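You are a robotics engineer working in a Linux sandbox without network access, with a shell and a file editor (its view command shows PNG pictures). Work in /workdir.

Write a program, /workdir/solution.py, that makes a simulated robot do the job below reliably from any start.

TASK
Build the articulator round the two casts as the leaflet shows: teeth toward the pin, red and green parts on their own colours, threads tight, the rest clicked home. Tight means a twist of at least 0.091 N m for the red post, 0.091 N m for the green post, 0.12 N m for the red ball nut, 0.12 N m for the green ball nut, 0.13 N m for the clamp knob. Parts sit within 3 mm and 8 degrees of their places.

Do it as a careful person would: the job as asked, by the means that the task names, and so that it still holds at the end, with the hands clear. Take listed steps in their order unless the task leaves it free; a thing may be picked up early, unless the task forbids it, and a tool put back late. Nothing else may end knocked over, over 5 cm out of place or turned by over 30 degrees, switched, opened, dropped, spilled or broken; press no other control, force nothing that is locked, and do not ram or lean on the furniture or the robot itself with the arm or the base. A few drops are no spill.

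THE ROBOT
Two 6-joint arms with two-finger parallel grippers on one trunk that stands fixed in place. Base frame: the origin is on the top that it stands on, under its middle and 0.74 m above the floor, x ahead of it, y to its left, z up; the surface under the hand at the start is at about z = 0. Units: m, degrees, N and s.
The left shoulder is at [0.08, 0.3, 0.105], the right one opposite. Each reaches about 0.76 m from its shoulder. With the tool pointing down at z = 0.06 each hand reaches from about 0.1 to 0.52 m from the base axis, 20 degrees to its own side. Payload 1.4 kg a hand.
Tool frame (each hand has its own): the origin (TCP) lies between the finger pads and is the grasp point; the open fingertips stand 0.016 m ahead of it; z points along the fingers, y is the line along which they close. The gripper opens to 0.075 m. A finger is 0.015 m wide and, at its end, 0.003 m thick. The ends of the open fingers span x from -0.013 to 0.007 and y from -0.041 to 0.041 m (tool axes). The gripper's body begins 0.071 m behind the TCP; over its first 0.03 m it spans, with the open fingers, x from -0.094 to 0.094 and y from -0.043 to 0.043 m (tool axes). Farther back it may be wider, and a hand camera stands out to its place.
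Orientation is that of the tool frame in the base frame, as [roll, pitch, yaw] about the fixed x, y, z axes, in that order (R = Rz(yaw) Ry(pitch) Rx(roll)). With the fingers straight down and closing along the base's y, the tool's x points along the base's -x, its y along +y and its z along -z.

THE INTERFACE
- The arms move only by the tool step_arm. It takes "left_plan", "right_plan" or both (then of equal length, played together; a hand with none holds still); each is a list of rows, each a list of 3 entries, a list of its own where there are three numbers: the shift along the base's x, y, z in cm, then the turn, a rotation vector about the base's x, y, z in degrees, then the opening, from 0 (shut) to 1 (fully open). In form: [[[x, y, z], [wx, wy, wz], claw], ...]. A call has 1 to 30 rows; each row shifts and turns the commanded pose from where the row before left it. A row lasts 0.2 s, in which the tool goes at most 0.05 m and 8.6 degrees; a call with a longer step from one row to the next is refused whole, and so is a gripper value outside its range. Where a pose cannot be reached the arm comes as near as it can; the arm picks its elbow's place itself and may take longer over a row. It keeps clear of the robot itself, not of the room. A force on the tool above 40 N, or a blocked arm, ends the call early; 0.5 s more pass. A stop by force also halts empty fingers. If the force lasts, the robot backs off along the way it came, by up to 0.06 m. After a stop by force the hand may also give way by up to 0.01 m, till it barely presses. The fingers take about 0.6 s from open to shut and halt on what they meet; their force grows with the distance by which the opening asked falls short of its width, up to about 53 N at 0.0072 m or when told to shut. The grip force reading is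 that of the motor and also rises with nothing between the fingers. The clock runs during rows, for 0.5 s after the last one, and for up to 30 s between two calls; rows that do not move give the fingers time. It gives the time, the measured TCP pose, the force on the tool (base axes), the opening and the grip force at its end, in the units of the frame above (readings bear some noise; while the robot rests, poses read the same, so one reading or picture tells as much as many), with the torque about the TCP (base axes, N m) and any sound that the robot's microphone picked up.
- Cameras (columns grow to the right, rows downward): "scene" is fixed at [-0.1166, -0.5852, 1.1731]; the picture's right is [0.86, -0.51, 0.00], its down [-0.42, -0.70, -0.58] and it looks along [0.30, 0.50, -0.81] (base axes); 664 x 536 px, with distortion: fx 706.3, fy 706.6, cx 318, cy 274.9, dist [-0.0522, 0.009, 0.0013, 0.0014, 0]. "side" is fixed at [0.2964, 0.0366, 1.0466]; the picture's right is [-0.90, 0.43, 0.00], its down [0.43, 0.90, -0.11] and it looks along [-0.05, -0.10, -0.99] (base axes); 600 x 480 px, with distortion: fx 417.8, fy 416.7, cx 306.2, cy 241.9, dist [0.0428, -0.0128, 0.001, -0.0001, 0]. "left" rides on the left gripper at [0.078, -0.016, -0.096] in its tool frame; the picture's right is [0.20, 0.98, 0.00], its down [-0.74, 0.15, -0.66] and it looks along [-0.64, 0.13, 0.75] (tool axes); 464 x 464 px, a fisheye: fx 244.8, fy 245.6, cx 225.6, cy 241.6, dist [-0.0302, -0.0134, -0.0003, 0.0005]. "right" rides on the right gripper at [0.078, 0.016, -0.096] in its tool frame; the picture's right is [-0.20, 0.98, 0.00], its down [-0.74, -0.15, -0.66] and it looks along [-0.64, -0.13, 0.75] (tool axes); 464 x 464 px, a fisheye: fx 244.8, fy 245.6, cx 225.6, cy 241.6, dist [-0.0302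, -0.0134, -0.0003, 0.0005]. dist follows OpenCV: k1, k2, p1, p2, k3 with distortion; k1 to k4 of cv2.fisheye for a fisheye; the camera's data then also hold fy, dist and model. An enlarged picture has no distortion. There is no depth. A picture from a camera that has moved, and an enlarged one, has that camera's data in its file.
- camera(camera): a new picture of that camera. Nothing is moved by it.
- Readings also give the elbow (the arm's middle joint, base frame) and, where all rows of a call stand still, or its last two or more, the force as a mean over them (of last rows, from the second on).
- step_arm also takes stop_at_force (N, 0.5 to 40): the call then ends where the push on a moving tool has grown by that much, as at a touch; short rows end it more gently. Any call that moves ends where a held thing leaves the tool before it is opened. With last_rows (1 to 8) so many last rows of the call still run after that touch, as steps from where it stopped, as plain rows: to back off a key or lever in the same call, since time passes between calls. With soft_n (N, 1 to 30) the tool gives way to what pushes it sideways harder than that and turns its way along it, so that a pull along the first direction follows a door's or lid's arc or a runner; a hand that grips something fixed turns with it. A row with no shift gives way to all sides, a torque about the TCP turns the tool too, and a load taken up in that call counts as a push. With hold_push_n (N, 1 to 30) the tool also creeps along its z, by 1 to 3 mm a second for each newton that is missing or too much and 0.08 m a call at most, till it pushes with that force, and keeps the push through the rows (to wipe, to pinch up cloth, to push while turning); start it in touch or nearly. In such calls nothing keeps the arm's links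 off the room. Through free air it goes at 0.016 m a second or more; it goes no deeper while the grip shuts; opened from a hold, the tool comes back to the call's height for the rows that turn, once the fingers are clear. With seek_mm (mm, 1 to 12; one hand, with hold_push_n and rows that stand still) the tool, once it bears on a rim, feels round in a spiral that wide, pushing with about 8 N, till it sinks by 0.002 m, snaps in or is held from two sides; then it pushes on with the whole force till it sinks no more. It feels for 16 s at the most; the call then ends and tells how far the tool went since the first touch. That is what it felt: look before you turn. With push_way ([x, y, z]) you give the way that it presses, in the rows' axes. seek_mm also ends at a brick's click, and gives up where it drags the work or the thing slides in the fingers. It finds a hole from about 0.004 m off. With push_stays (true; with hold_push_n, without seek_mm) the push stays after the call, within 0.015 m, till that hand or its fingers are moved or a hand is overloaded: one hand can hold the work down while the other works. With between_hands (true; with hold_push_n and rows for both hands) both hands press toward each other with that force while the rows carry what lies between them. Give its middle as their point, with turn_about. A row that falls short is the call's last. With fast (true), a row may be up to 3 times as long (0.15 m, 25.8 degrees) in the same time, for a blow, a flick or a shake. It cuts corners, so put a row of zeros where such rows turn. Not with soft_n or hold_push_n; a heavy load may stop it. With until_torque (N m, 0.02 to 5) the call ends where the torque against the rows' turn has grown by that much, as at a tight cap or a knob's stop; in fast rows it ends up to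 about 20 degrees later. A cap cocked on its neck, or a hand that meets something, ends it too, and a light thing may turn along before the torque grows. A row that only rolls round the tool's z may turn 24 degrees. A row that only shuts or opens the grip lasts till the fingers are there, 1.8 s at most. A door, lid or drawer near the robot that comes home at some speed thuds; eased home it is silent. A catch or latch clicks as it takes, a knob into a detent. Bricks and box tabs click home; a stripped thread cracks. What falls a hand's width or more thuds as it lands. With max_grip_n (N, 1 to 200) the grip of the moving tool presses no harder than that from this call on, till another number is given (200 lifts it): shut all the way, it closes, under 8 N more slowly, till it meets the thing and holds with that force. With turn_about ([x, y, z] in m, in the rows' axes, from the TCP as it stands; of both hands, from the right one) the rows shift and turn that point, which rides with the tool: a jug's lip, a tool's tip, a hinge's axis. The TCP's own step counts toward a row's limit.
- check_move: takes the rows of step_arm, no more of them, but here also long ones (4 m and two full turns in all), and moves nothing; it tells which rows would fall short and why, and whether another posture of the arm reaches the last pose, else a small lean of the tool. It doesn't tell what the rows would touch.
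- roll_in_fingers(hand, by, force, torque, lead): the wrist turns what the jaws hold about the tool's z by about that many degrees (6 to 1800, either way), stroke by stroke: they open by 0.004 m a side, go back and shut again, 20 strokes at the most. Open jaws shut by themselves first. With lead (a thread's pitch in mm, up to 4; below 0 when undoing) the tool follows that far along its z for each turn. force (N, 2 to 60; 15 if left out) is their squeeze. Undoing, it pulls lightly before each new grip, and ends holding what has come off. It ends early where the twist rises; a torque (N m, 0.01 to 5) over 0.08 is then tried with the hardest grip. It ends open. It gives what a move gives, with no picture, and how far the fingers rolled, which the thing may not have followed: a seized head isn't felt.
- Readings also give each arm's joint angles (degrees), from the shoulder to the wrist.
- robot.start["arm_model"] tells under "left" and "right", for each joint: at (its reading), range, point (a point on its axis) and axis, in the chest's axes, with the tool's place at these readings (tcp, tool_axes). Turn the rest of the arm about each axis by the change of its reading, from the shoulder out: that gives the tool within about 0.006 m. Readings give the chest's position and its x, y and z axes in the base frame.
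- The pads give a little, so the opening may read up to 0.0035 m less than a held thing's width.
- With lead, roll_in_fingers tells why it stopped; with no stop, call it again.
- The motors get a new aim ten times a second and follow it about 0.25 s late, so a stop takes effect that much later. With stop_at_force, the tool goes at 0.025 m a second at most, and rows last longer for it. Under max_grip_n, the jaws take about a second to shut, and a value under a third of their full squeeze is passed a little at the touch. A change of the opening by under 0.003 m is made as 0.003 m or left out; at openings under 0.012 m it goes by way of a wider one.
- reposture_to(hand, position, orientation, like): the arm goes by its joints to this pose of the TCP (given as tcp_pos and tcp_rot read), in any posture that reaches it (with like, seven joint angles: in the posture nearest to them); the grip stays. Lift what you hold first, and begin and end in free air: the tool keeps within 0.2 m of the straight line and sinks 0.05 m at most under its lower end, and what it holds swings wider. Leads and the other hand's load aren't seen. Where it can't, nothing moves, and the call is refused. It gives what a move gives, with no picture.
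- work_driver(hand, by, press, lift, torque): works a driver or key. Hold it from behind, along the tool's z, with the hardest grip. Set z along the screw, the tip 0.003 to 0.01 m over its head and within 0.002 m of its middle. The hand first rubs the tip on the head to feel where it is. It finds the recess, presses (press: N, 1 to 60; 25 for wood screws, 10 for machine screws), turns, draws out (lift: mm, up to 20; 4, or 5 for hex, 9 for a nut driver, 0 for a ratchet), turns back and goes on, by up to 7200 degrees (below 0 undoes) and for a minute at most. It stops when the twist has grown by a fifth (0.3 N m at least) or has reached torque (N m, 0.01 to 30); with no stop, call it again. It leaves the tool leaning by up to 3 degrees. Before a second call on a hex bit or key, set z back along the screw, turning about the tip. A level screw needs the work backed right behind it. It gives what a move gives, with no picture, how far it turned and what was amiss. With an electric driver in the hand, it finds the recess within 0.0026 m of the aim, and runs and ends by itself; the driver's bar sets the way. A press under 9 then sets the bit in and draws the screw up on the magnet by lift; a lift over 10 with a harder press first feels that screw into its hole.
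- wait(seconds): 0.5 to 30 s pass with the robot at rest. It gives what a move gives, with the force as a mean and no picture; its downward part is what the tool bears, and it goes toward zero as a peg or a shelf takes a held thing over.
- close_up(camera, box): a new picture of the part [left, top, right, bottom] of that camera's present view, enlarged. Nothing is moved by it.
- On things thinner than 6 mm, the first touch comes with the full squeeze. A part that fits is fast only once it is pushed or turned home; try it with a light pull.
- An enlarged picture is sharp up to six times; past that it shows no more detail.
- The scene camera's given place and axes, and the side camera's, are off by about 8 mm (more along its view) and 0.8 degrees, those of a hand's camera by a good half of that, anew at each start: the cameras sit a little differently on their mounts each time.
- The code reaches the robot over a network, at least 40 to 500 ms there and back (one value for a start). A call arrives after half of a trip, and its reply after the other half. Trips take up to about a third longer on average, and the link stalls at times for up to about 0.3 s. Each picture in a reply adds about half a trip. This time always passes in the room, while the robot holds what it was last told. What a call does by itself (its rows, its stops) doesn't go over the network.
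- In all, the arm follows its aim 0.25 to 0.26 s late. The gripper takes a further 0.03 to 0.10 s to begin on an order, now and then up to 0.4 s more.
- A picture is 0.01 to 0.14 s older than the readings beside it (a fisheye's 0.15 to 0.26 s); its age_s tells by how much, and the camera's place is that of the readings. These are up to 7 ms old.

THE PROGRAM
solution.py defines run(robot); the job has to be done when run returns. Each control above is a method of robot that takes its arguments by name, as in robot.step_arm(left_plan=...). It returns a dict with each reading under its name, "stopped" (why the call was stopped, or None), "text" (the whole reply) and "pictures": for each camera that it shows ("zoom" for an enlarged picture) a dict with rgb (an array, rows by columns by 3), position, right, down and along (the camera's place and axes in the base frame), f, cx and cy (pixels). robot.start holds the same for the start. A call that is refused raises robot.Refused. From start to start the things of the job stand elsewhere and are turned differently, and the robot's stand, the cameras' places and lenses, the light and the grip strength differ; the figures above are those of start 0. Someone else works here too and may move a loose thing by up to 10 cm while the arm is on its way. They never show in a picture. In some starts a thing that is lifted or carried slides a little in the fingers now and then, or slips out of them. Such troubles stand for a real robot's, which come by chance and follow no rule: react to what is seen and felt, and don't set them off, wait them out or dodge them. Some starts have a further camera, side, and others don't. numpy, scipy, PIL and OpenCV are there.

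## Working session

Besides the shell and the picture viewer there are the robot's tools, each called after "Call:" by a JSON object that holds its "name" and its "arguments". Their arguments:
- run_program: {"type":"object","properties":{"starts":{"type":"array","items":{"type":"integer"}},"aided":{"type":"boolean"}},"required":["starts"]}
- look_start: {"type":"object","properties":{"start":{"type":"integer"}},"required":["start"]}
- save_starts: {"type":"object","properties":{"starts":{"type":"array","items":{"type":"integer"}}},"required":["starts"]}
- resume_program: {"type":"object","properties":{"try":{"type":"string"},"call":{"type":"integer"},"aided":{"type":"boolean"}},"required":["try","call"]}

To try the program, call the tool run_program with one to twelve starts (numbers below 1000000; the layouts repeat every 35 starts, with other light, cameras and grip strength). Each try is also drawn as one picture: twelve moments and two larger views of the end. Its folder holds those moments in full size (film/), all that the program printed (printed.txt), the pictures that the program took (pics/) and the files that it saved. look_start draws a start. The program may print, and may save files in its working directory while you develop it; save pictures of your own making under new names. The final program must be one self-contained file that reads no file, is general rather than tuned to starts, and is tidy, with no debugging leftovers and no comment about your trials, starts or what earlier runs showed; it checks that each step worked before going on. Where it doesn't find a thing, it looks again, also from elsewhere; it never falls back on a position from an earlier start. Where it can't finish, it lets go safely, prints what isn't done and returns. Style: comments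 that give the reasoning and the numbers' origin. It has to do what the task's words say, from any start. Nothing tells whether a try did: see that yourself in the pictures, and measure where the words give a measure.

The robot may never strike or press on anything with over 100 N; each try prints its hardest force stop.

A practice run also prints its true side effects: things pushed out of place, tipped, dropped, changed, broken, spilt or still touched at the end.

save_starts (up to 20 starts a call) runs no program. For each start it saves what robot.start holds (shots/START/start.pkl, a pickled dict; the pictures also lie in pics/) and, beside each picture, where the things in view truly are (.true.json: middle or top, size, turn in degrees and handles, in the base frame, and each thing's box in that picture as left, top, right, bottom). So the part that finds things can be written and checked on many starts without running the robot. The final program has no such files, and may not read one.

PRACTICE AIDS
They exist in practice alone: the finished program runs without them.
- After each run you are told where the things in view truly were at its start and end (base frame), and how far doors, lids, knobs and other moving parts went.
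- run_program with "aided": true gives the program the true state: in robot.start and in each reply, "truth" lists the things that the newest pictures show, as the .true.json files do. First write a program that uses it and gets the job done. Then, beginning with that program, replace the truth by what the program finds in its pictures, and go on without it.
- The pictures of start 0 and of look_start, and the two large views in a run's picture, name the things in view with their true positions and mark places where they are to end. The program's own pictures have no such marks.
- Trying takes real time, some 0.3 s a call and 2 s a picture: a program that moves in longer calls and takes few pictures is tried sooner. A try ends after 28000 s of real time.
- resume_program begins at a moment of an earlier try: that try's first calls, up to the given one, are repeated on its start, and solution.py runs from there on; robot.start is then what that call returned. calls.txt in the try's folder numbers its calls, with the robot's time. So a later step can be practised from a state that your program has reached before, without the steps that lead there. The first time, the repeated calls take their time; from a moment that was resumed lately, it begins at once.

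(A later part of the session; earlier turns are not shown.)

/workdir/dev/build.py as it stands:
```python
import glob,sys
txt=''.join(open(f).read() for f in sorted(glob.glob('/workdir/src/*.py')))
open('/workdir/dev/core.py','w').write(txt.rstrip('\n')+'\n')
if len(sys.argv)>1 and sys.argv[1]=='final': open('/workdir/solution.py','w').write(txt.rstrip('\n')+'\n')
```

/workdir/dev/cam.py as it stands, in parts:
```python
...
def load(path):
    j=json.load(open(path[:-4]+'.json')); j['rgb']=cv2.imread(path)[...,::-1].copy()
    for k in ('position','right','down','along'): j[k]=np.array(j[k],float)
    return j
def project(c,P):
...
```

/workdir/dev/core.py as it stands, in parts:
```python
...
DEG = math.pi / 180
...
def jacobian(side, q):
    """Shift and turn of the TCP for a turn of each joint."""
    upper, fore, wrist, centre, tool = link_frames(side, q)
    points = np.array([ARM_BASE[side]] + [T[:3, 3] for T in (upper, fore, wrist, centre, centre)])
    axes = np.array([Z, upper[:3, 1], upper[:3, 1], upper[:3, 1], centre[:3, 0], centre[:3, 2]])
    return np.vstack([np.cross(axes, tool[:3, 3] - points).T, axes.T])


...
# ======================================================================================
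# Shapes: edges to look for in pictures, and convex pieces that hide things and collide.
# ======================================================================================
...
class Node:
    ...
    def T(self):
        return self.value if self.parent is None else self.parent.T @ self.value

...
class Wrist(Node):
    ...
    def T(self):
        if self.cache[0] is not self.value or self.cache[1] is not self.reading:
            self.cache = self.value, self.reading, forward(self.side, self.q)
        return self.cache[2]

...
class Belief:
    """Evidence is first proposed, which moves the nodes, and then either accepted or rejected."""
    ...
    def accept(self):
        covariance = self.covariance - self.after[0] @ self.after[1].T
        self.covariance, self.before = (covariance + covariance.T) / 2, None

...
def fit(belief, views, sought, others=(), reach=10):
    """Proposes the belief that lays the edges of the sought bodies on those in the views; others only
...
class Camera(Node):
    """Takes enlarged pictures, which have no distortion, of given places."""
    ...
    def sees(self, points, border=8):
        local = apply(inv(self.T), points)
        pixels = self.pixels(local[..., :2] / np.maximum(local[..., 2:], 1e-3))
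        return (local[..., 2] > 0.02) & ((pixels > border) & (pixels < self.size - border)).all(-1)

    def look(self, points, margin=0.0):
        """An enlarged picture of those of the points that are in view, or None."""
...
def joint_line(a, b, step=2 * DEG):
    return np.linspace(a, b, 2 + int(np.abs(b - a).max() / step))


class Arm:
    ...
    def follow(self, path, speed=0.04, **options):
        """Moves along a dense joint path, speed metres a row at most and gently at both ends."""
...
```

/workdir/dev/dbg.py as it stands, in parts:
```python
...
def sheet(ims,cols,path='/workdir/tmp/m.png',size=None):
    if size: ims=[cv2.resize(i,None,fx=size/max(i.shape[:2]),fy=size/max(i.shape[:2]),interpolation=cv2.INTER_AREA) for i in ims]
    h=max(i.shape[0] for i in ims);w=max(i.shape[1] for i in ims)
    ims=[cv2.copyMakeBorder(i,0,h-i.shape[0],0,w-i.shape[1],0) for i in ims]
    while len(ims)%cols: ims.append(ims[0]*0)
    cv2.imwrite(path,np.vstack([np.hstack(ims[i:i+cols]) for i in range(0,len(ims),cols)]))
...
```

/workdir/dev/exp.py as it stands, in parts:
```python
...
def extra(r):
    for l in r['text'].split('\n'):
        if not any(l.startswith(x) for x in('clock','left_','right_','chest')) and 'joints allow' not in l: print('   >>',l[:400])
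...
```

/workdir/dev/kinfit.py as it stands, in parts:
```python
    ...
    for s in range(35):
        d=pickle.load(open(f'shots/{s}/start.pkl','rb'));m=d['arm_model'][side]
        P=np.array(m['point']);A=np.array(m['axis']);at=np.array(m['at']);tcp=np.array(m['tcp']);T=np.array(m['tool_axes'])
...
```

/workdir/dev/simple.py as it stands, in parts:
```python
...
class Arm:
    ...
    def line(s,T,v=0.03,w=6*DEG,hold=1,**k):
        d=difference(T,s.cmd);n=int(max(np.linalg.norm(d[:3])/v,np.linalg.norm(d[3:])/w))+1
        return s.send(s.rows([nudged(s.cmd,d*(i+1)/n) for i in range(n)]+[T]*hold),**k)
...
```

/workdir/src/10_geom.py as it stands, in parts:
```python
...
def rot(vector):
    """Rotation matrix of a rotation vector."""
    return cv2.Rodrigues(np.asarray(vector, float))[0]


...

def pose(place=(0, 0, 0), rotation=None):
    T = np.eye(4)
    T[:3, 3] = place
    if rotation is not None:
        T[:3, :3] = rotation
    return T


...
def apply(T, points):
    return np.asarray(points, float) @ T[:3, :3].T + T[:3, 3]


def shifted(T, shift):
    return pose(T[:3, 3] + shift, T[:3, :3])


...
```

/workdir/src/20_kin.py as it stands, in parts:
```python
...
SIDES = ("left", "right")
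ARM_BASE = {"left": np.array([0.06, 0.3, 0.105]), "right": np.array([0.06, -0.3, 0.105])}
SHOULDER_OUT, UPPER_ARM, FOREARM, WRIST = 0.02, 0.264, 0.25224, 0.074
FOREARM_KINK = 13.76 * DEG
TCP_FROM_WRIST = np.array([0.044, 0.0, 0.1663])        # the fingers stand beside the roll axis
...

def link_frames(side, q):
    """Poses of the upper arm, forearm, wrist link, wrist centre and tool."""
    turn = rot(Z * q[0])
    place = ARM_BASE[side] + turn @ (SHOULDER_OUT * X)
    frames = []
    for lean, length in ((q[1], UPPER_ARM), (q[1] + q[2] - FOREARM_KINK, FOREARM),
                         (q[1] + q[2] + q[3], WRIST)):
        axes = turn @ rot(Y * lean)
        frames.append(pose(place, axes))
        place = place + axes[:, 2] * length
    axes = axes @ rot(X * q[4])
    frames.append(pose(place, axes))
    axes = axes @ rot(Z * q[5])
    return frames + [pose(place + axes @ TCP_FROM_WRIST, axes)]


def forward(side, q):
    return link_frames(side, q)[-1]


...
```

```bash
cd /workdir; cat dev/cam.py | head -30; ls shots/*/pics/*side.png | wc -l; ls shots/6/pics; python3 - <<'E'
import pickle,sys
sys.path.insert(0,'dev')
from dbg import *
import cam as C,os
ims=[]
for s in (3,6,11,13,26,27,30,34,10,16):
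    st=pickle.load(open(f'shots/{s}/start.pkl','rb'))
    if 'side' not in st['pictures']: continue
    p=st['pictures']['side']
    xs,ys=np.meshgrid(np.arange(0.8,-0.1,-0.002),np.arange(0.8,-0.8,-0.002),indexing='ij')
    u=C.project(p,np.stack([xs,ys,0*xs],-1).reshape(-1,3)).reshape(*xs.shape,2).astype(np.float32)
    im=cv2.remap(p['rgb'],u[...,0],u[...,1],cv2.INTER_CUBIC)[...,::-1].copy()
    for x in (0.5,0.6): cv2.line(im,(0,int((0.8-x)/0.002)),(800,int((0.8-x)/0.002)),(0,0,255),1)
    cv2.putText(im,str(s),(5,25),0,1,(0,255,255),2);ims.append(im)
sheet(ims[:6],2)
E
```

```text
import numpy as np, cv2, json
def load(path):
    j=json.load(open(path[:-4]+'.json')); j['rgb']=cv2.imread(path)[...,::-1].copy()
    for k in ('position','right','down','along'): j[k]=np.array(j[k],float)
    return j
def project(c,P):
    P=np.asarray(P,float)-c['position']
    x=P@c['right'];y=P@c['down'];z=P@c['along']
    m=c.get('model')
    if m=='fisheye':
        r=np.hypot(x,y);th=np.arctan2(r,z);k=c['dist'];t2=th*th
        s=th*(1+t2*(k[0]+t2*(k[1]+t2*(k[2]+t2*k[3]))))/np.maximum(r,1e-9)
        u,v=x*s,y*s
    else:
        u,v=x/z,y/z
        if m=='radial':
            k1,k2,p1,p2,k3=c['dist'];r2=u*u+v*v;g=1+r2*(k1+r2*(k2+r2*k3))
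            u,v=u*g+2*p1*u*v+p2*(r2+2*u*u),v*g+p1*(r2+2*v*v)+2*p2*u*v
    return np.stack([c['cx']+c['f']*u,c['cy']+c.get('fy',c['f'])*v],-1)
def ortho(c,x0,x1,y0,y1,res,z=0):
    xs=np.arange(x1,x0,-res);ys=np.arange(y1,y0,-res)
    X,Y=np.meshgrid(xs,ys,indexing='ij')
    uv=project(c,np.stack([X,Y,np.full_like(X,z)],-1)).astype(np.float32)
    return cv2.remap(c['rgb'],uv[...,0],uv[...,1],cv2.INTER_CUBIC)
35
000_left.json
000_left.png
000_left.true.json
000_right.json
000_right.png
000_right.true.json
000_scene.json
000_scene.png
000_scene.true.json
000_side.json
000_side.png
000_side.true.json
```

View /workdir/tmp/m.png

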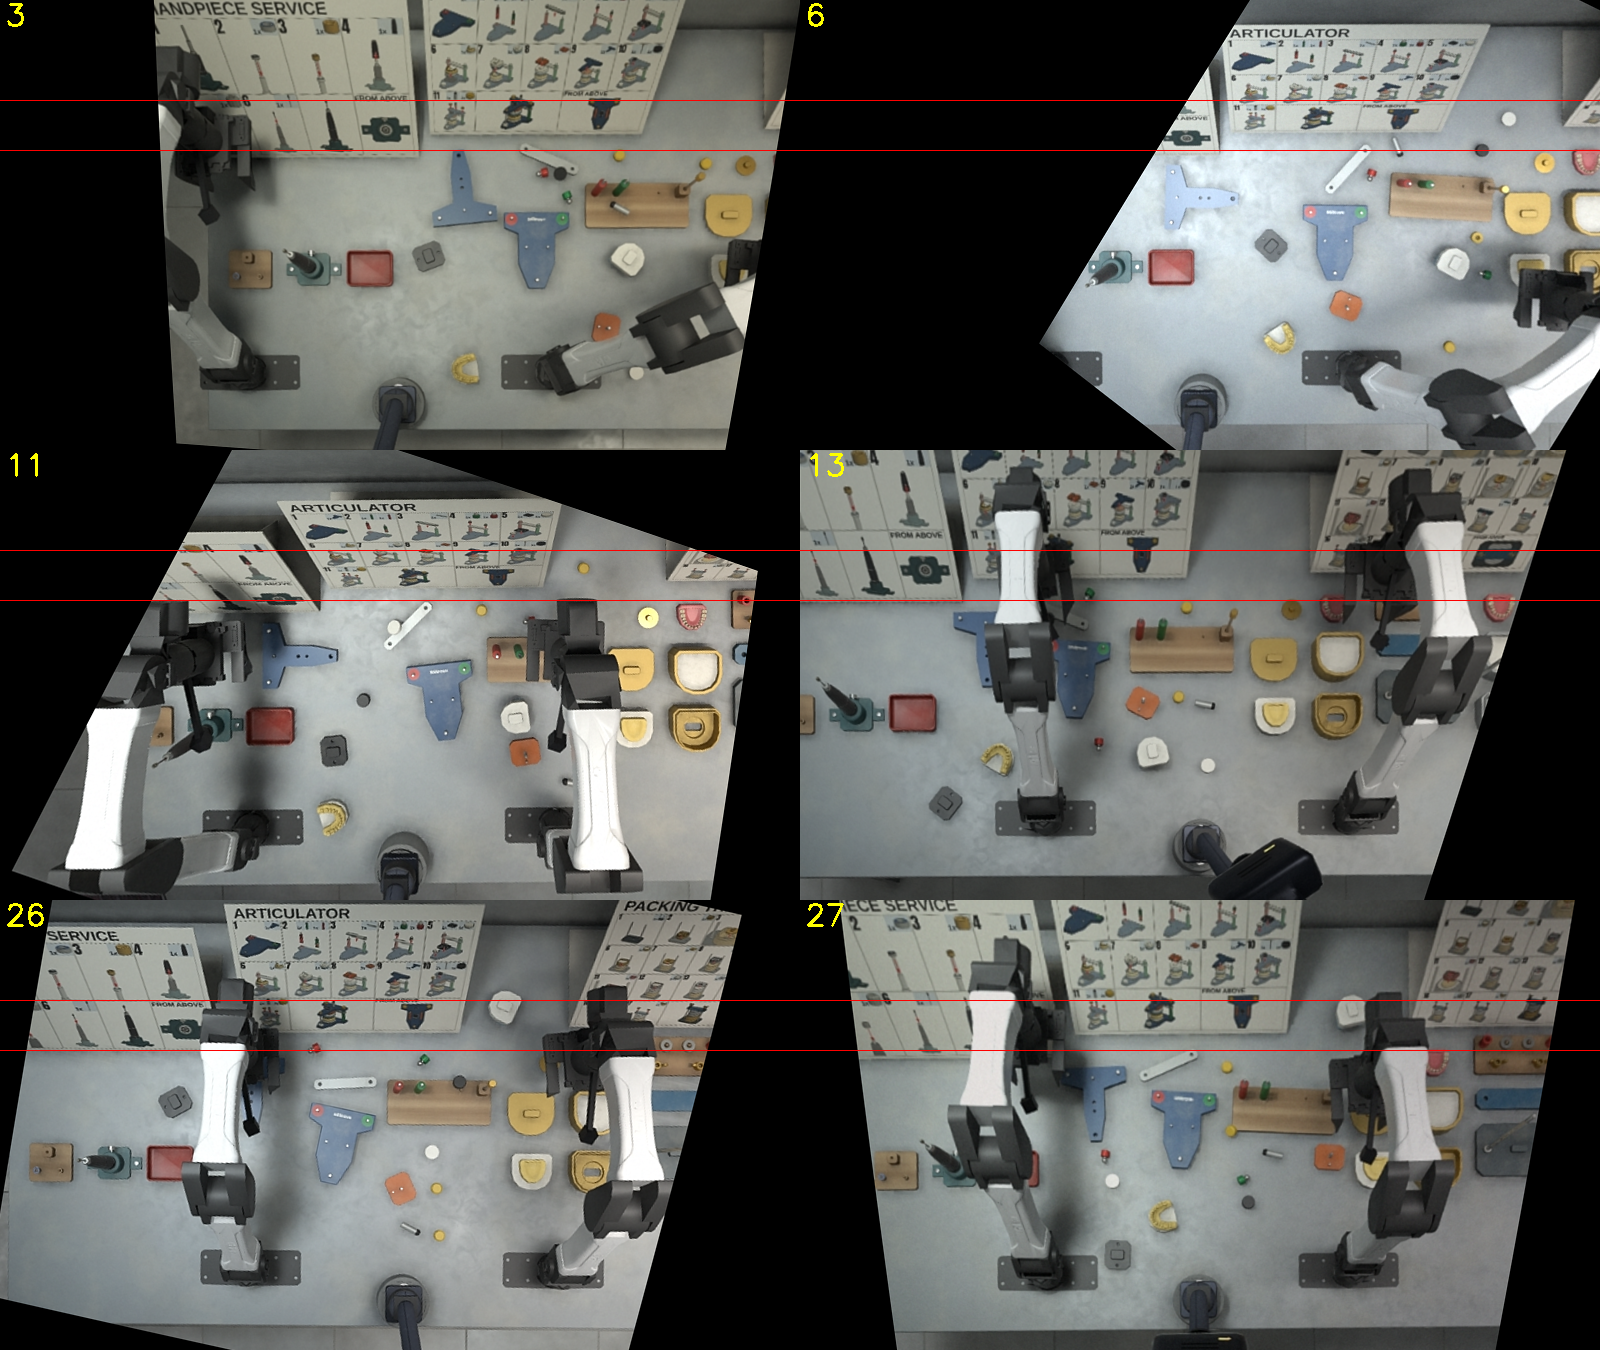

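```bash
cd /workdir; python3 - <<'E'
import pickle,sys
sys.path.insert(0,'dev')
from dbg import *
L=pickle.load(open('runs/016_start20/press.pkl','rb'))
A=[];Tq=[]
for aim,q,F,M in L:
    J=jacobian('right',q);tau=-J.T@np.r_[F,M];A.append(aim-q);Tq.append(tau)
    print(((aim-q)/DEG).round(2),tau.round(2),np.round(F,1))
A=np.array(A);Tq=np.array(Tq)
for j in range(6):
    c=np.linalg.lstsq(np.c_[A[:,j],np.ones(len(A))],Tq[:,j],rcond=None)[0];print(j,c)
E
tail -30 runs/016_start20/printed.txt | cut -c1-200; ls runs/016_start20
```

```text
[-0.1   0.2   0.71 -1.27  0.04  0.03] [-0.05  0.9   1.35  0.21  0.11 -0.06] [0.9 1.6 4.1]
[-0.15  0.66  1.19 -2.21  0.05  0.09] [ 0.01  1.57  2.13  0.22  0.08 -0.03] [1.5 1.8 7.3]
[-0.07  1.09  1.69 -3.13  0.05  0.06] [-0.07  2.36  3.07  0.26  0.16 -0.12] [ 1.5  2.7 10.9]
[-0.13  1.54  2.21 -4.07  0.04  0.  ] [ 0.03  2.97  3.58  0.07  0.09 -0.05] [ 1.8  2.  14.1]
[-0.24  2.23  2.53 -4.88 -0.03 -0.  ] [ 0.01  3.62  4.4   0.11  0.21 -0.04] [ 2.3  2.6 17.2]
[-0.13  2.71  2.99 -5.8  -0.03  0.  ] [-0.01  4.23  4.75 -0.18  0.23 -0.09] [ 1.5  2.  20.5]
[-0.17  3.3   3.35 -6.62  0.04  0.07] [ 0.02  4.99  5.29 -0.49  0.27 -0.07] [ 1.2  1.4 24.7]
[-0.19  3.83  3.44 -7.43  0.01 -0.05] [ 0.    5.33  5.48 -0.71  0.28 -0.06] [ 0.8  1.  26.8]
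[-0.2   4.32  3.81 -8.37  0.04 -0.07] [ 0.06  5.9   5.83 -1.01  0.26 -0.04] [ 0.6  0.2 30.1]
[-0.19  4.54  4.18 -9.26  0.05 -0.05] [ 0.02  6.2   6.08 -1.02  0.32 -0.07] [ 0.4  0.4 31.3]
[-0.18  4.27  3.65 -8.06  0.01 -0.04] [ 0.04  5.73  5.45 -1.11  0.25 -0.06] [-0.1 -0.3 29.3]
[-0.11  3.37  3.   -6.11  0.06  0.03] [ 0.05  4.82  4.88 -0.69  0.21 -0.08] [ 0.6  0.6 24.2]
[-0.06  2.38  2.1  -4.26  0.06  0.08] [-0.02  3.57  3.67 -0.42  0.18 -0.07] [ 0.3  0.8 17.7]
[-0.04  1.48  1.11 -2.39  0.06  0.09] [-0.06  2.34  2.42 -0.19  0.16 -0.05] [ 0.1  0.6 11.3]
[-0.17  0.75  0.03 -0.61  0.06  0.07] [ 0.    0.87  0.71 -0.17  0.01  0.03] [-0.2 -0.5  4.1]
0 [-26.2   -0.06]
1 [70.42  0.69]
2 [77.52  0.69]
3 [8.5 0.4]
4 [-61.88   0.22]
5 [ 3.23 -0.06]
  real 1.6 sim 1.3 156 M [-0.05, 0.05, 0.28] F [6.8 8.8 2.1] [-0.23, -1.43, 0.68, 1.37, -0.21, 1.98] [(array([222., -15.,  14.]), -102.0), (array([292.,  22.,  56.]), -77.0)]
  real 1.7 sim 1.3 159 M [-0.02, 0.11, 0.27] F [7.4 8.3 1.7] [-0.28, -1.47, 0.74, 1.36, -0.31, 2.13] [(array([222., -15.,  14.]), -102.0), (array([292.,  22.,  56.]), -79.0)]
  real 1.7 sim 1.3 162 M [0.01, 0.08, 0.37] F [7.5 8.5 1. ] [-0.28, -1.61, 0.95, 1.25, -0.31, 2.52] [(array([222., -15.,  14.]), -102.0), (array([292.,  22.,  56.]), -80.0)]
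  real 1.7 sim 1.3 165 M [0.01, 0.12, 0.49] F [8.6 8.6 1.3] [-0.21, -1.49, 0.75, 1.51, -0.28, 2.89] [(array([222., -15.,  14.]), -102.0), (array([292.,  22.,  56.]), -80.0)]
  real 1.8 sim 1.3 168 M [0.2, -0.01, 0.53] F [6.7 8.  1. ] [-0.3, -1.8, 1.23, 1.13, -0.35, 3.7] [(array([222., -15.,  14.]), -102.0), (array([292.,  22.,  56.]), -80.0)]
  real 1.8 sim 1.2 171 M [0.17, 0.08, 0.57] F [8.  7.7 1.6] [-0.31, -1.97, 1.46, 0.91, -0.3, 3.88] [(array([222., -15.,  14.]), -102.0), (array([292.,  22.,  56.]), -80.0)]
  real 1.6 sim 1.3 174 M [0.24, -0.04, 0.5] F [6.6 6.8 1.4] [-0.35, -1.94, 1.41, 0.96, -0.39, 3.94] [(array([222., -15.,  14.]), -102.0), (array([292.,  22.,  56.]), -80.0)]
  real 1.6 sim 1.3 177 M [0.22, -0.02, 0.46] F [6.  6.3 0.7] [-0.29, -1.87, 1.28, 1.03, -0.42, 3.49] [(array([222., -15.,  14.]), -102.0), (array([292.,  22.,  56.]), -80.0)]
  real 1.7 sim 1.3 180 M [0.11, 0.07, 0.41] F [7.5 8.4 1.5] [-0.26, -1.89, 1.28, 0.96, -0.39, 2.81] [(array([222., -15.,  14.]), -102.0), (array([292.,  22.,  56.]), -80.0)]
  real 1.6 sim 1.3 183 M [0.18, -0.05, 0.32] F [6.9 6.5 1.9] [-0.25, -1.78, 1.1, 1.16, -0.45, 2.92] [(array([222., -15.,  14.]), -102.0), (array([292.,  22.,  56.]), -80.0)]
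  real 1.6 sim 1.3 186 M [0.07, 0.02, 0.27] F [7.4 8.4 2.8] [-0.15, -1.92, 1.31, 0.93, -0.41, 2.4] [(array([222., -15.,  14.]), -102.0), (array([292.,  22.,  56.]), -80.0)]
go t=130 p [ 199.6 -130.   127.6] err [-0.4 -0.  -2.4] [-0.3  0.5  0.1] F [2.9 6.  3.1] w 40.5
go t=132 p [ 200.  -129.4   48.5] err [-0.   0.6 -1.5] [-0.3  0.2 -0.3] F [-0.8  0.4  3. ] w 40.5
reposture 0.8000000000000114 [ 0.1 -0.1 -0.  -0.  -0.1 -0. ] [ 1.  -0.1  0.9] [0.01, 0.02, 0.02]
go t=135 p [ 199.2 -130.7   18.7] err [-0.8 -0.7 -1.3] [-0.2  0.3  0.1] F [-1.2  2.6  6.8] w 0.0
-1 [ 199.1 -130.2   18.9] [0.94, 1.63, 4.12] [-0.1, 0.04, 0.0] [-0.1, 0.2, 0.71, -1.27, 0.04, 0.03]
-5 [ 198.8 -130.3   18.7] [1.52, 1.76, 7.29] [-0.14, 0.02, 0.02] [-0.15, 0.66, 1.19, -2.21, 0.05, 0.09]
-9 [ 199.  -130.5   18.4] [1.53, 2.7, 10.9] [-0.22, -0.05, -0.03] [-0.07, 1.09, 1.69, -3.13, 0.05, 0.06]
-13 [ 198.8 -130.3   18.2] [1.83, 2.04, 14.13] [-0.25, -0.05, 0.02] [-0.13, 1.54, 2.21, -4.07, 0.04, 0.0]
-17 [ 198.5 -130.3   18.1] [2.31, 2.57, 17.22] [-0.25, 0.02, 0.05] [-0.24, 2.23, 2.53, -4.88, -0.03, -0.0]
-21 [ 198.8 -130.6   17.8] [1.53, 2.05, 20.52] [-0.29, -0.06, 0.0] [-0.13, 2.71, 2.99, -5.8, -0.03, 0.0]
-25 [ 198.6 -130.4   17.4] [1.21, 1.38, 24.68] [-0.32, -0.05, 0.01] [-0.17, 3.3, 3.35, -6.62, 0.04, 0.07]
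-29 [ 197.5 -131.6   16. ] [0.82, 1.0, 26.79] [-0.34, -0.08, 0.01] [-0.19, 3.83, 3.44, -7.43, 0.01, -0.05]
-33 [ 197.1 -131.8   15.4] [0.58, 0.25, 30.07] [-0.38, -0.1, 0.01] [-0.2, 4.32, 3.81, -8.37, 0.04, -0.07]
-37 [ 196.7 -132.2   13.9] [0.41, 0.45, 31.33] [-0.34, -0.15, -0.01] [-0.19, 4.54, 4.18, -9.26, 0.05, -0.05]
-32 [ 197.3 -131.9   15.5] [-0.09, -0.28, 29.27] [-0.34, -0.15, -0.02] [-0.18, 4.27, 3.65, -8.06, 0.01, -0.04]
-24 [ 198.7 -130.6   17.2] [0.59, 0.55, 24.23] [-0.33, -0.08, -0.02] [-0.11, 3.37, 3.0, -6.11, 0.06, 0.03]
-16 [ 199.  -130.6   17.8] [0.34, 0.75, 17.69] [-0.23, -0.1, -0.02] [-0.06, 2.38, 2.1, -4.26, 0.06, 0.08]
-8 [ 199.1 -130.6   18.3] [0.11, 0.62, 11.26] [-0.09, -0.1, -0.01] [-0.04, 1.48, 1.11, -2.39, 0.06, 0.09]
0 [ 198.5 -130.5   19.1] [-0.25, -0.49, 4.14] [0.02, -0.09, 0.02] [-0.17, 0.75, 0.03, -0.61, 0.06, 0.07]
calls.txt
film
film.png
pics
press.pkl
printed.txt
sheet.png
solution.py
```

```bash
cd /workdir; python3 - <<'E'
import pickle,sys
sys.path.insert(0,'dev')
from dbg import *
np.set_printoptions(precision=2,suppress=True)
for s in range(0,35,2):
    st=pickle.load(open(f'shots/{s}/start.pkl','rb'));o=[]
    for c in('scene','side'):
        p=st['pictures'][c];P=np.array(p['position']);a=np.array(p['along']);o.append('%s %s->%s f%.0f %s'%(c,P,(P-a*P[2]/a[2])[:2],p['f'],p['rgb'].shape[1::-1]))
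    print(s,*o,(np.array(st['left_joint angles'])[[0,1,3,4,5,6]]).round(),(np.array(st['right_joint angles'])[[0,1,3,4,5,6]]).round())
E
python3 - <<'E'
import cv2,sys
sys.path.insert(0,'/workdir/dev')
from dbg import *
sheet([cv2.imread(f'/workdir/shots/{s}/pics/000_scene.png') for s in (3,13,22,30)],2)
E
```

```text
0 scene [-0.12 -0.59  1.17]->[0.32 0.14] f706 (664, 536) side [0.3  0.04 1.05]->[ 0.24 -0.07] f418 (600, 480) [ 0. 25. 79. 77. 89.  1.] [ 1. 26. 74. 82. 89.  1.]
2 scene [-0.26  0.5   0.77]->[ 0.36 -0.15] f683 (664, 536) side [ 0.06 -0.08  1.08]->[ 0.28 -0.06] f434 (600, 480) [ 1. 25. 76. 79. 89.  1.] [ 1. 26. 74. 81. 89.  1.]
4 scene [-0.17  0.35  0.81]->[ 0.29 -0.17] f649 (664, 536) side [-0.03  0.05  1.35]->[ 0.33 -0.06] f640 (600, 480) [ 1. 25. 76. 79. 89.  1.] [ 0. 26. 74. 81. 89.  1.]
6 scene [-0.2   0.34  0.9 ]->[ 0.38 -0.37] f706 (664, 536) side [ 0.46 -0.13  1.17]->[ 0.34 -0.33] f600 (600, 480) [ 0. 25. 77. 79. 89.  1.] [-62.  22.  80.  78.  90. -61.]
8 scene [-0.31 -0.72  0.92]->[0.38 0.13] f706 (664, 536) side [ 0.11 -0.15  0.98]->[0.26 0.  ] f428 (600, 480) [ 1. 25. 76. 79. 89.  1.] [ 1. 26. 74. 82. 89.  1.]
10 scene [-0.02  0.51  0.79]->[ 0.32 -0.1 ] f651 (664, 536) side [ 0.13 -0.05  1.01]->[0.27 0.01] f480 (600, 480) [ 1. 25. 78. 77. 89.  1.] [12. 25. 74. 81. 89. 11.]
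12 scene [-0.05 -0.31  0.9 ]->[0.29 0.2 ] f706 (664, 536) side [0.43 0.08 1.4 ]->[0.27 0.2 ] f640 (600, 480) [ 0. 25. 76. 80. 89.  1.] [ 0. 26. 74. 82. 89.  1.]
14 scene [-0.31 -0.53  0.61]->[0.41 0.21] f620 (664, 536) side [-0.13 -0.03  0.99]->[0.37 0.09] f640 (600, 480) [ 0. 25. 78. 78. 89.  1.] [ 0. 26. 74. 81. 89.  1.]
16 scene [-0.11 -0.45  0.79]->[0.31 0.16] f698 (664, 536) side [-0.06 -0.06  1.35]->[0.29 0.  ] f640 (600, 480) [ 0. 25. 77. 79. 89.  1.] [ 0. 26. 74. 82. 89.  1.]
18 scene [-0.17  0.39  0.89]->[ 0.33 -0.1 ] f666 (664, 536) side [0.43 0.19 1.03]->[ 0.24 -0.14] f634 (600, 480) [ 1. 25. 76. 79. 89.  1.] [ 1. 26. 74. 81. 89.  1.]
20 scene [-0.17  0.61  0.63]->[ 0.3  -0.09] f627 (664, 536) side [ 0.07 -0.01  1.02]->[ 0.25 -0.01] f606 (600, 480) [ 1. 25. 77. 78. 89.  1.] [ 1. 26. 74. 81. 89.  1.]
22 scene [ 0.59 -0.28  0.91]->[0.26 0.06] f558 (664, 536) side [-0.06 -0.27  1.37]->[0.26 0.01] f640 (600, 480) [ 1. 25. 79. 77. 89.  1.] [ 1. 26. 74. 82. 89.  1.]
24 scene [ 0.06 -0.18  0.99]->[0.24 0.04] f541 (664, 536) side [-0.09  0.36  1.29]->[0.32 0.03] f640 (600, 480) [ 1. 25. 76. 79. 89.  1.] [ 0. 26. 74. 82. 89.  0.]
26 scene [ 0.04 -0.32  0.91]->[0.41 0.08] f628 (664, 536) side [0.24 0.12 1.41]->[0.37 0.09] f640 (600, 480) [ 1. 25. 78. 77. 89.  1.] [ 0. 26. 74. 81. 89.  1.]
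28 scene [-0.3   0.67  1.09]->[ 0.39 -0.08] f706 (664, 536) side [-0.01  0.14  1.03]->[ 0.26 -0.1 ] f571 (600, 480) [ 0. 25. 76. 79. 89.  1.] [ 1. 26. 74. 81. 89.  0.]
30 scene [-0.26 -0.51  1.14]->[0.32 0.25] f706 (664, 536) side [-0.18  0.26  1.34]->[0.25 0.14] f640 (600, 480) [ 1. 25. 76. 79. 89.  1.] [ 1. 26. 74. 82. 89.  1.]
32 scene [-0.05  0.41  0.85]->[ 0.28 -0.31] f650 (664, 536) side [-0.14 -0.    1.39]->[ 0.35 -0.2 ] f640 (600, 480) [ 0. 25. 78. 78. 89.  1.] [-62.  22.  80.  78.  90. -61.]
34 scene [-0.24  0.42  0.88]->[ 0.32 -0.19] f608 (664, 536) side [-0.15  0.07  1.41]->[0.23 0.02] f640 (600, 480) [ 1. 25. 76. 79. 89.  1.] [ 1. 26. 74. 81. 89.  1.]
```

View /workdir/tmp/m.png

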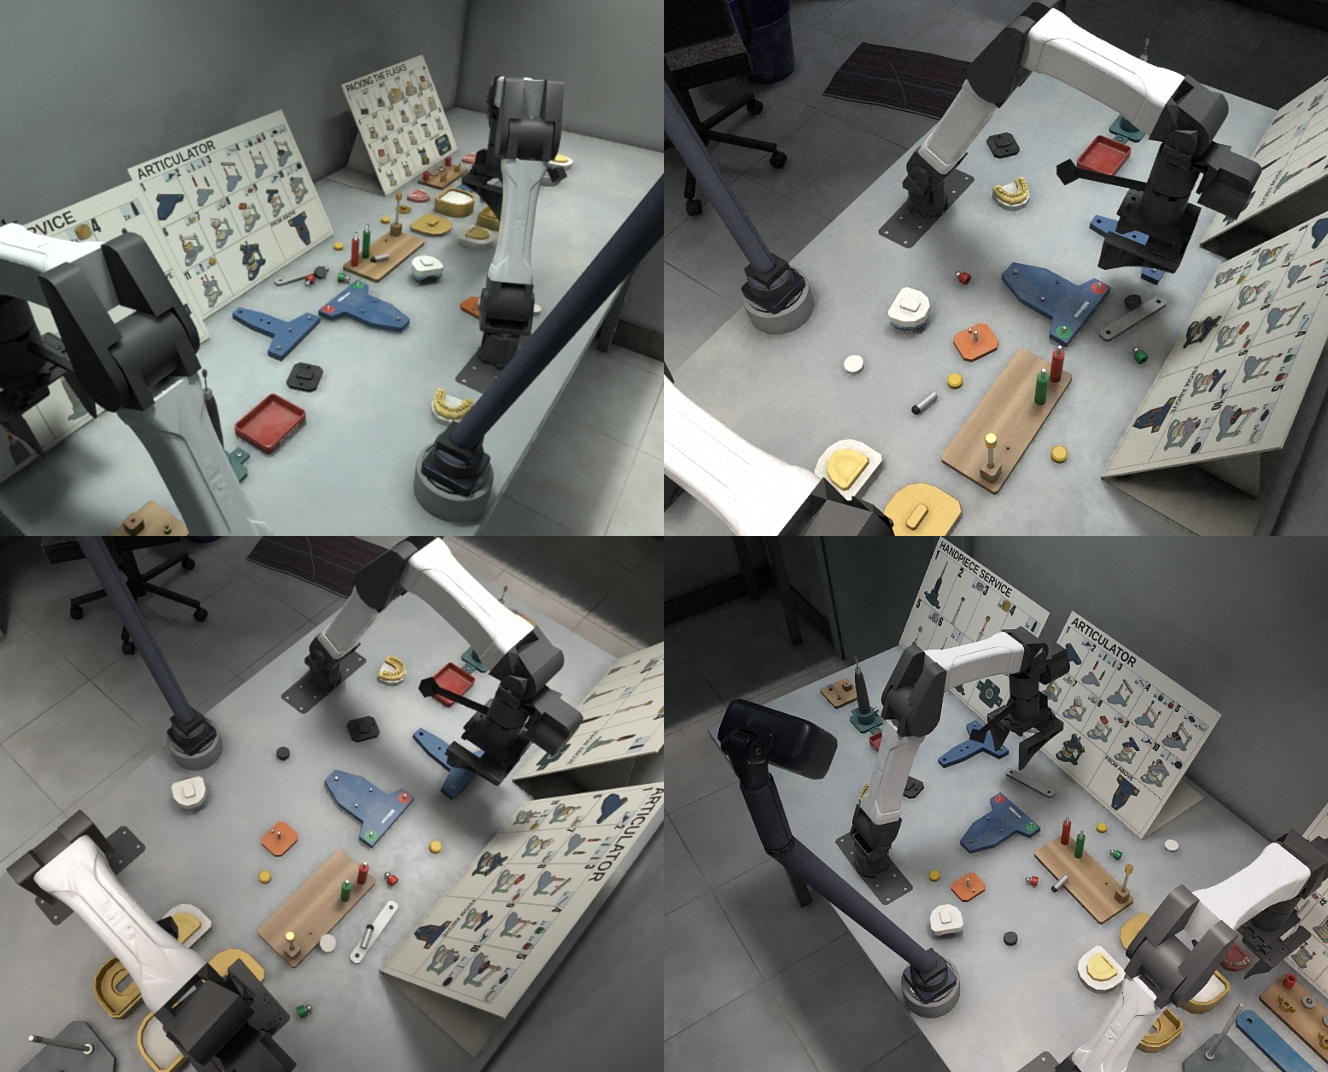

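```bash
cd /workdir; df -h . | tail -1; python3 - <<'E'
import re
p='src/10_geom.py';s=open(p).read()
s=s.replace('''    """Rotation matrix of a rotation vector."""
    return cv2.Rodrigues(np.asarray(vector, float))[0]
''','''    """Rotation matrix of a rotation vector, or a stack of them."""
    vector = np.array(vector, float)
    if vector.ndim == 1:
        return cv2.Rodrigues(vector)[0]
    return Rotation.from_rotvec(vector.reshape(-1, 3)).as_matrix().reshape(vector.shape + (3,))
''')
s=s.replace('''def pose(place=(0, 0, 0), rotation=None):
    T = np.eye(4)
    T[:3, 3] = place
    if rotation is not None:
        T[:3, :3] = rotation
    return T
''','''def pose(place=(0, 0, 0), rotation=np.eye(3)):
    T = np.zeros(np.broadcast_shapes(np.shape(place)[:-1], np.shape(rotation)[:-2]) + (4, 4))
    T[..., :3, :3], T[..., :3, 3], T[..., 3, 3] = rotation, place, 1
    return T
''')
s=s.replace('''    return np.asarray(points, float) @ T[:3, :3].T + T[:3, 3]
''','''    """The points as placed by T; a stack of poses gives a stack of point lists."""
    return np.asarray(points, float) @ np.swapaxes(T[..., :3, :3], -1, -2) + (
        T[:3, 3] if T.ndim == 2 else T[..., None, :3, 3])
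''')
s=s.replace("return pose(T[:3, 3] + shift, T[:3, :3])","return pose(T[..., :3, 3] + shift, T[..., :3, :3])")
open(p,'w').write(s)
p='src/20_kin.py';s=open(p).read()
a=s.index('def link_frames');b=s.index('def forward')
s=s[:a]+'''def link_frames(side, q):
    """Poses of the upper arm, forearm, wrist link, wrist centre and tool, also for a stack of q."""
    q1, q2, q3, q4, q5, q6 = np.moveaxis(q, -1, 0)[..., None]
    turn = rot(Z * q1)
    place = ARM_BASE[side] + SHOULDER_OUT * turn[..., 0]
    frames = []
    for lean, length in ((q2, UPPER_ARM), (q2 + q3 - FOREARM_KINK, FOREARM), (q2 + q3 + q4, WRIST)):
        axes = turn @ rot(Y * lean)
        frames.append(pose(place, axes))
        place = place + axes[..., 2] * length
    axes = axes @ rot(X * q5)
    frames.append(pose(place, axes))
    axes = axes @ rot(Z * q6)
    return frames + [pose(place + axes @ TCP_FROM_WRIST, axes)]


'''+s[b:]
open(p,'w').write(s)
E
python3 dev/build.py; cat > solution.py <<'E'
import sys; sys.path.insert(0,'/workdir/dev')
from exp import *
def vantage(side,p):
    d=p[:2]-ARM_BASE[side][:2];r=np.hypot(*d)
    q2=np.interp(r,[0.2,0.45],[-32,15])*DEG
    return np.array([math.atan2(d[1],d[0]),q2,69*DEG-q2,85*DEG,0,0])
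def run(robot):
    b=Belief();arms={k:Arm(robot,b,k) for k in SIDES};cams=[Camera(robot,b,n) for n in robot.start['pictures'] if n not in SIDES];log=[]
    def keep(tag,cam,pic,**k): log.append(dict(tag=tag,cam=cam.name,png=cv2.imencode('.png',pic['rgb'])[1],**{x:pic[x] for x in pic if x!='rgb'},**k))
    cu=robot.close_up;last={}
    class R:
        def close_up(s,**k):
            r=cu(**k);last['p']=r['pictures']['zoom'];return r
    for a in arms.values():
        a.camera.robot=R();v=a.camera.look(apply(a.wrist.T,[[0.0065,k*(a.width/2+d),z] for k in(-1,1) for d,z in((0,.016),(.016,-.035))]),0.012);keep('fingers',a.camera,last['p'],width=a.width)
        print(fit(b,[v],a.fingers).values());b.accept()
        q=a.wrist.q;up=np.array([q[0],15*DEG,54*DEG,85*DEG,0,q[5]]);g=1 if a.side=='left' else -1
        park=np.array([g*95,-25,94,85,0,0])*DEG;a.park=park
        a.follow(np.r_[joint_line(q,up),joint_line(up,park)[1:]],speed=.046);extra(a.reply);print(a.reply['clock'],a.wrist.T[:3,3])
    tiles=[np.array([x,y,0]) for y in np.arange(-0.595,0.6,0.17) for x in (0.045,0.215,0.385,0.53)]
    box=np.array([[i,j,0] for i in(-.11,.11) for j in(-.11,.11)]+[[0,0,.1]])
    for c in cams:
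        c.robot=R();keep('whole',c,robot.camera(camera=c.name)['pictures'][c.name])
        for t in tiles:
            if c.sees(t) and c.look(t+box) is not None: keep('tile',c,last['p'],at=t)
    for a in arms.values():
        g=1 if a.side=='left' else -1
        mine=[t for t in tiles if t[1]*g>0 and np.hypot(*(t-ARM_BASE[a.side])[:2])>.12]
        for i,t in enumerate(sorted(mine,key=lambda t:-g*vantage(a.side,t)[0])):
            a.follow(joint_line(a.wrist.q,vantage(a.side,t)),speed=.046);extra(a.reply)
            if a.camera.look(t+box) is not None: keep('tile',a.camera,last['p'],at=t)
            keep('whole',a.camera,robot.camera(camera=a.side)['pictures'][a.side],at=t)
        a.follow(joint_line(a.wrist.q,a.park),speed=.046)
    print(a.reply['clock'],len(log))
    pickle.dump((robot.start,log),open('survey.pkl','wb'))
E
python3 - <<'E'
import sys; sys.path.insert(0,'/workdir/dev')
from dbg import *
q0=np.array([0,25,76,79,0,0])*DEG;up=np.array([0,15,54,85,0,0])*DEG
for q in np.linspace(q0,up,5):
    T=forward('left',q);print(apply(T,[[0,0,.016],[-.095,0,-.066],[.097,0,-.095]]).round(3)[:,[0,2]].tolist())
print(forward('left',np.array([q0,up])).shape,abs(forward('left',np.array([q0,up]))[1]-forward('left',up)).max())
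E
```

```text
/dev/vda        252G  2.3G   79G   3% /
[[0.4, 0.1], [0.495, 0.182], [0.303, 0.211]]
[[0.414, 0.136], [0.499, 0.229], [0.305, 0.236]]
[[0.424, 0.175], [0.498, 0.276], [0.304, 0.261]]
[[0.429, 0.214], [0.491, 0.323], [0.3, 0.286]]
[[0.428, 0.254], [0.478, 0.37], [0.293, 0.311]]
(2, 4, 4) 4.440892098500626e-16
```

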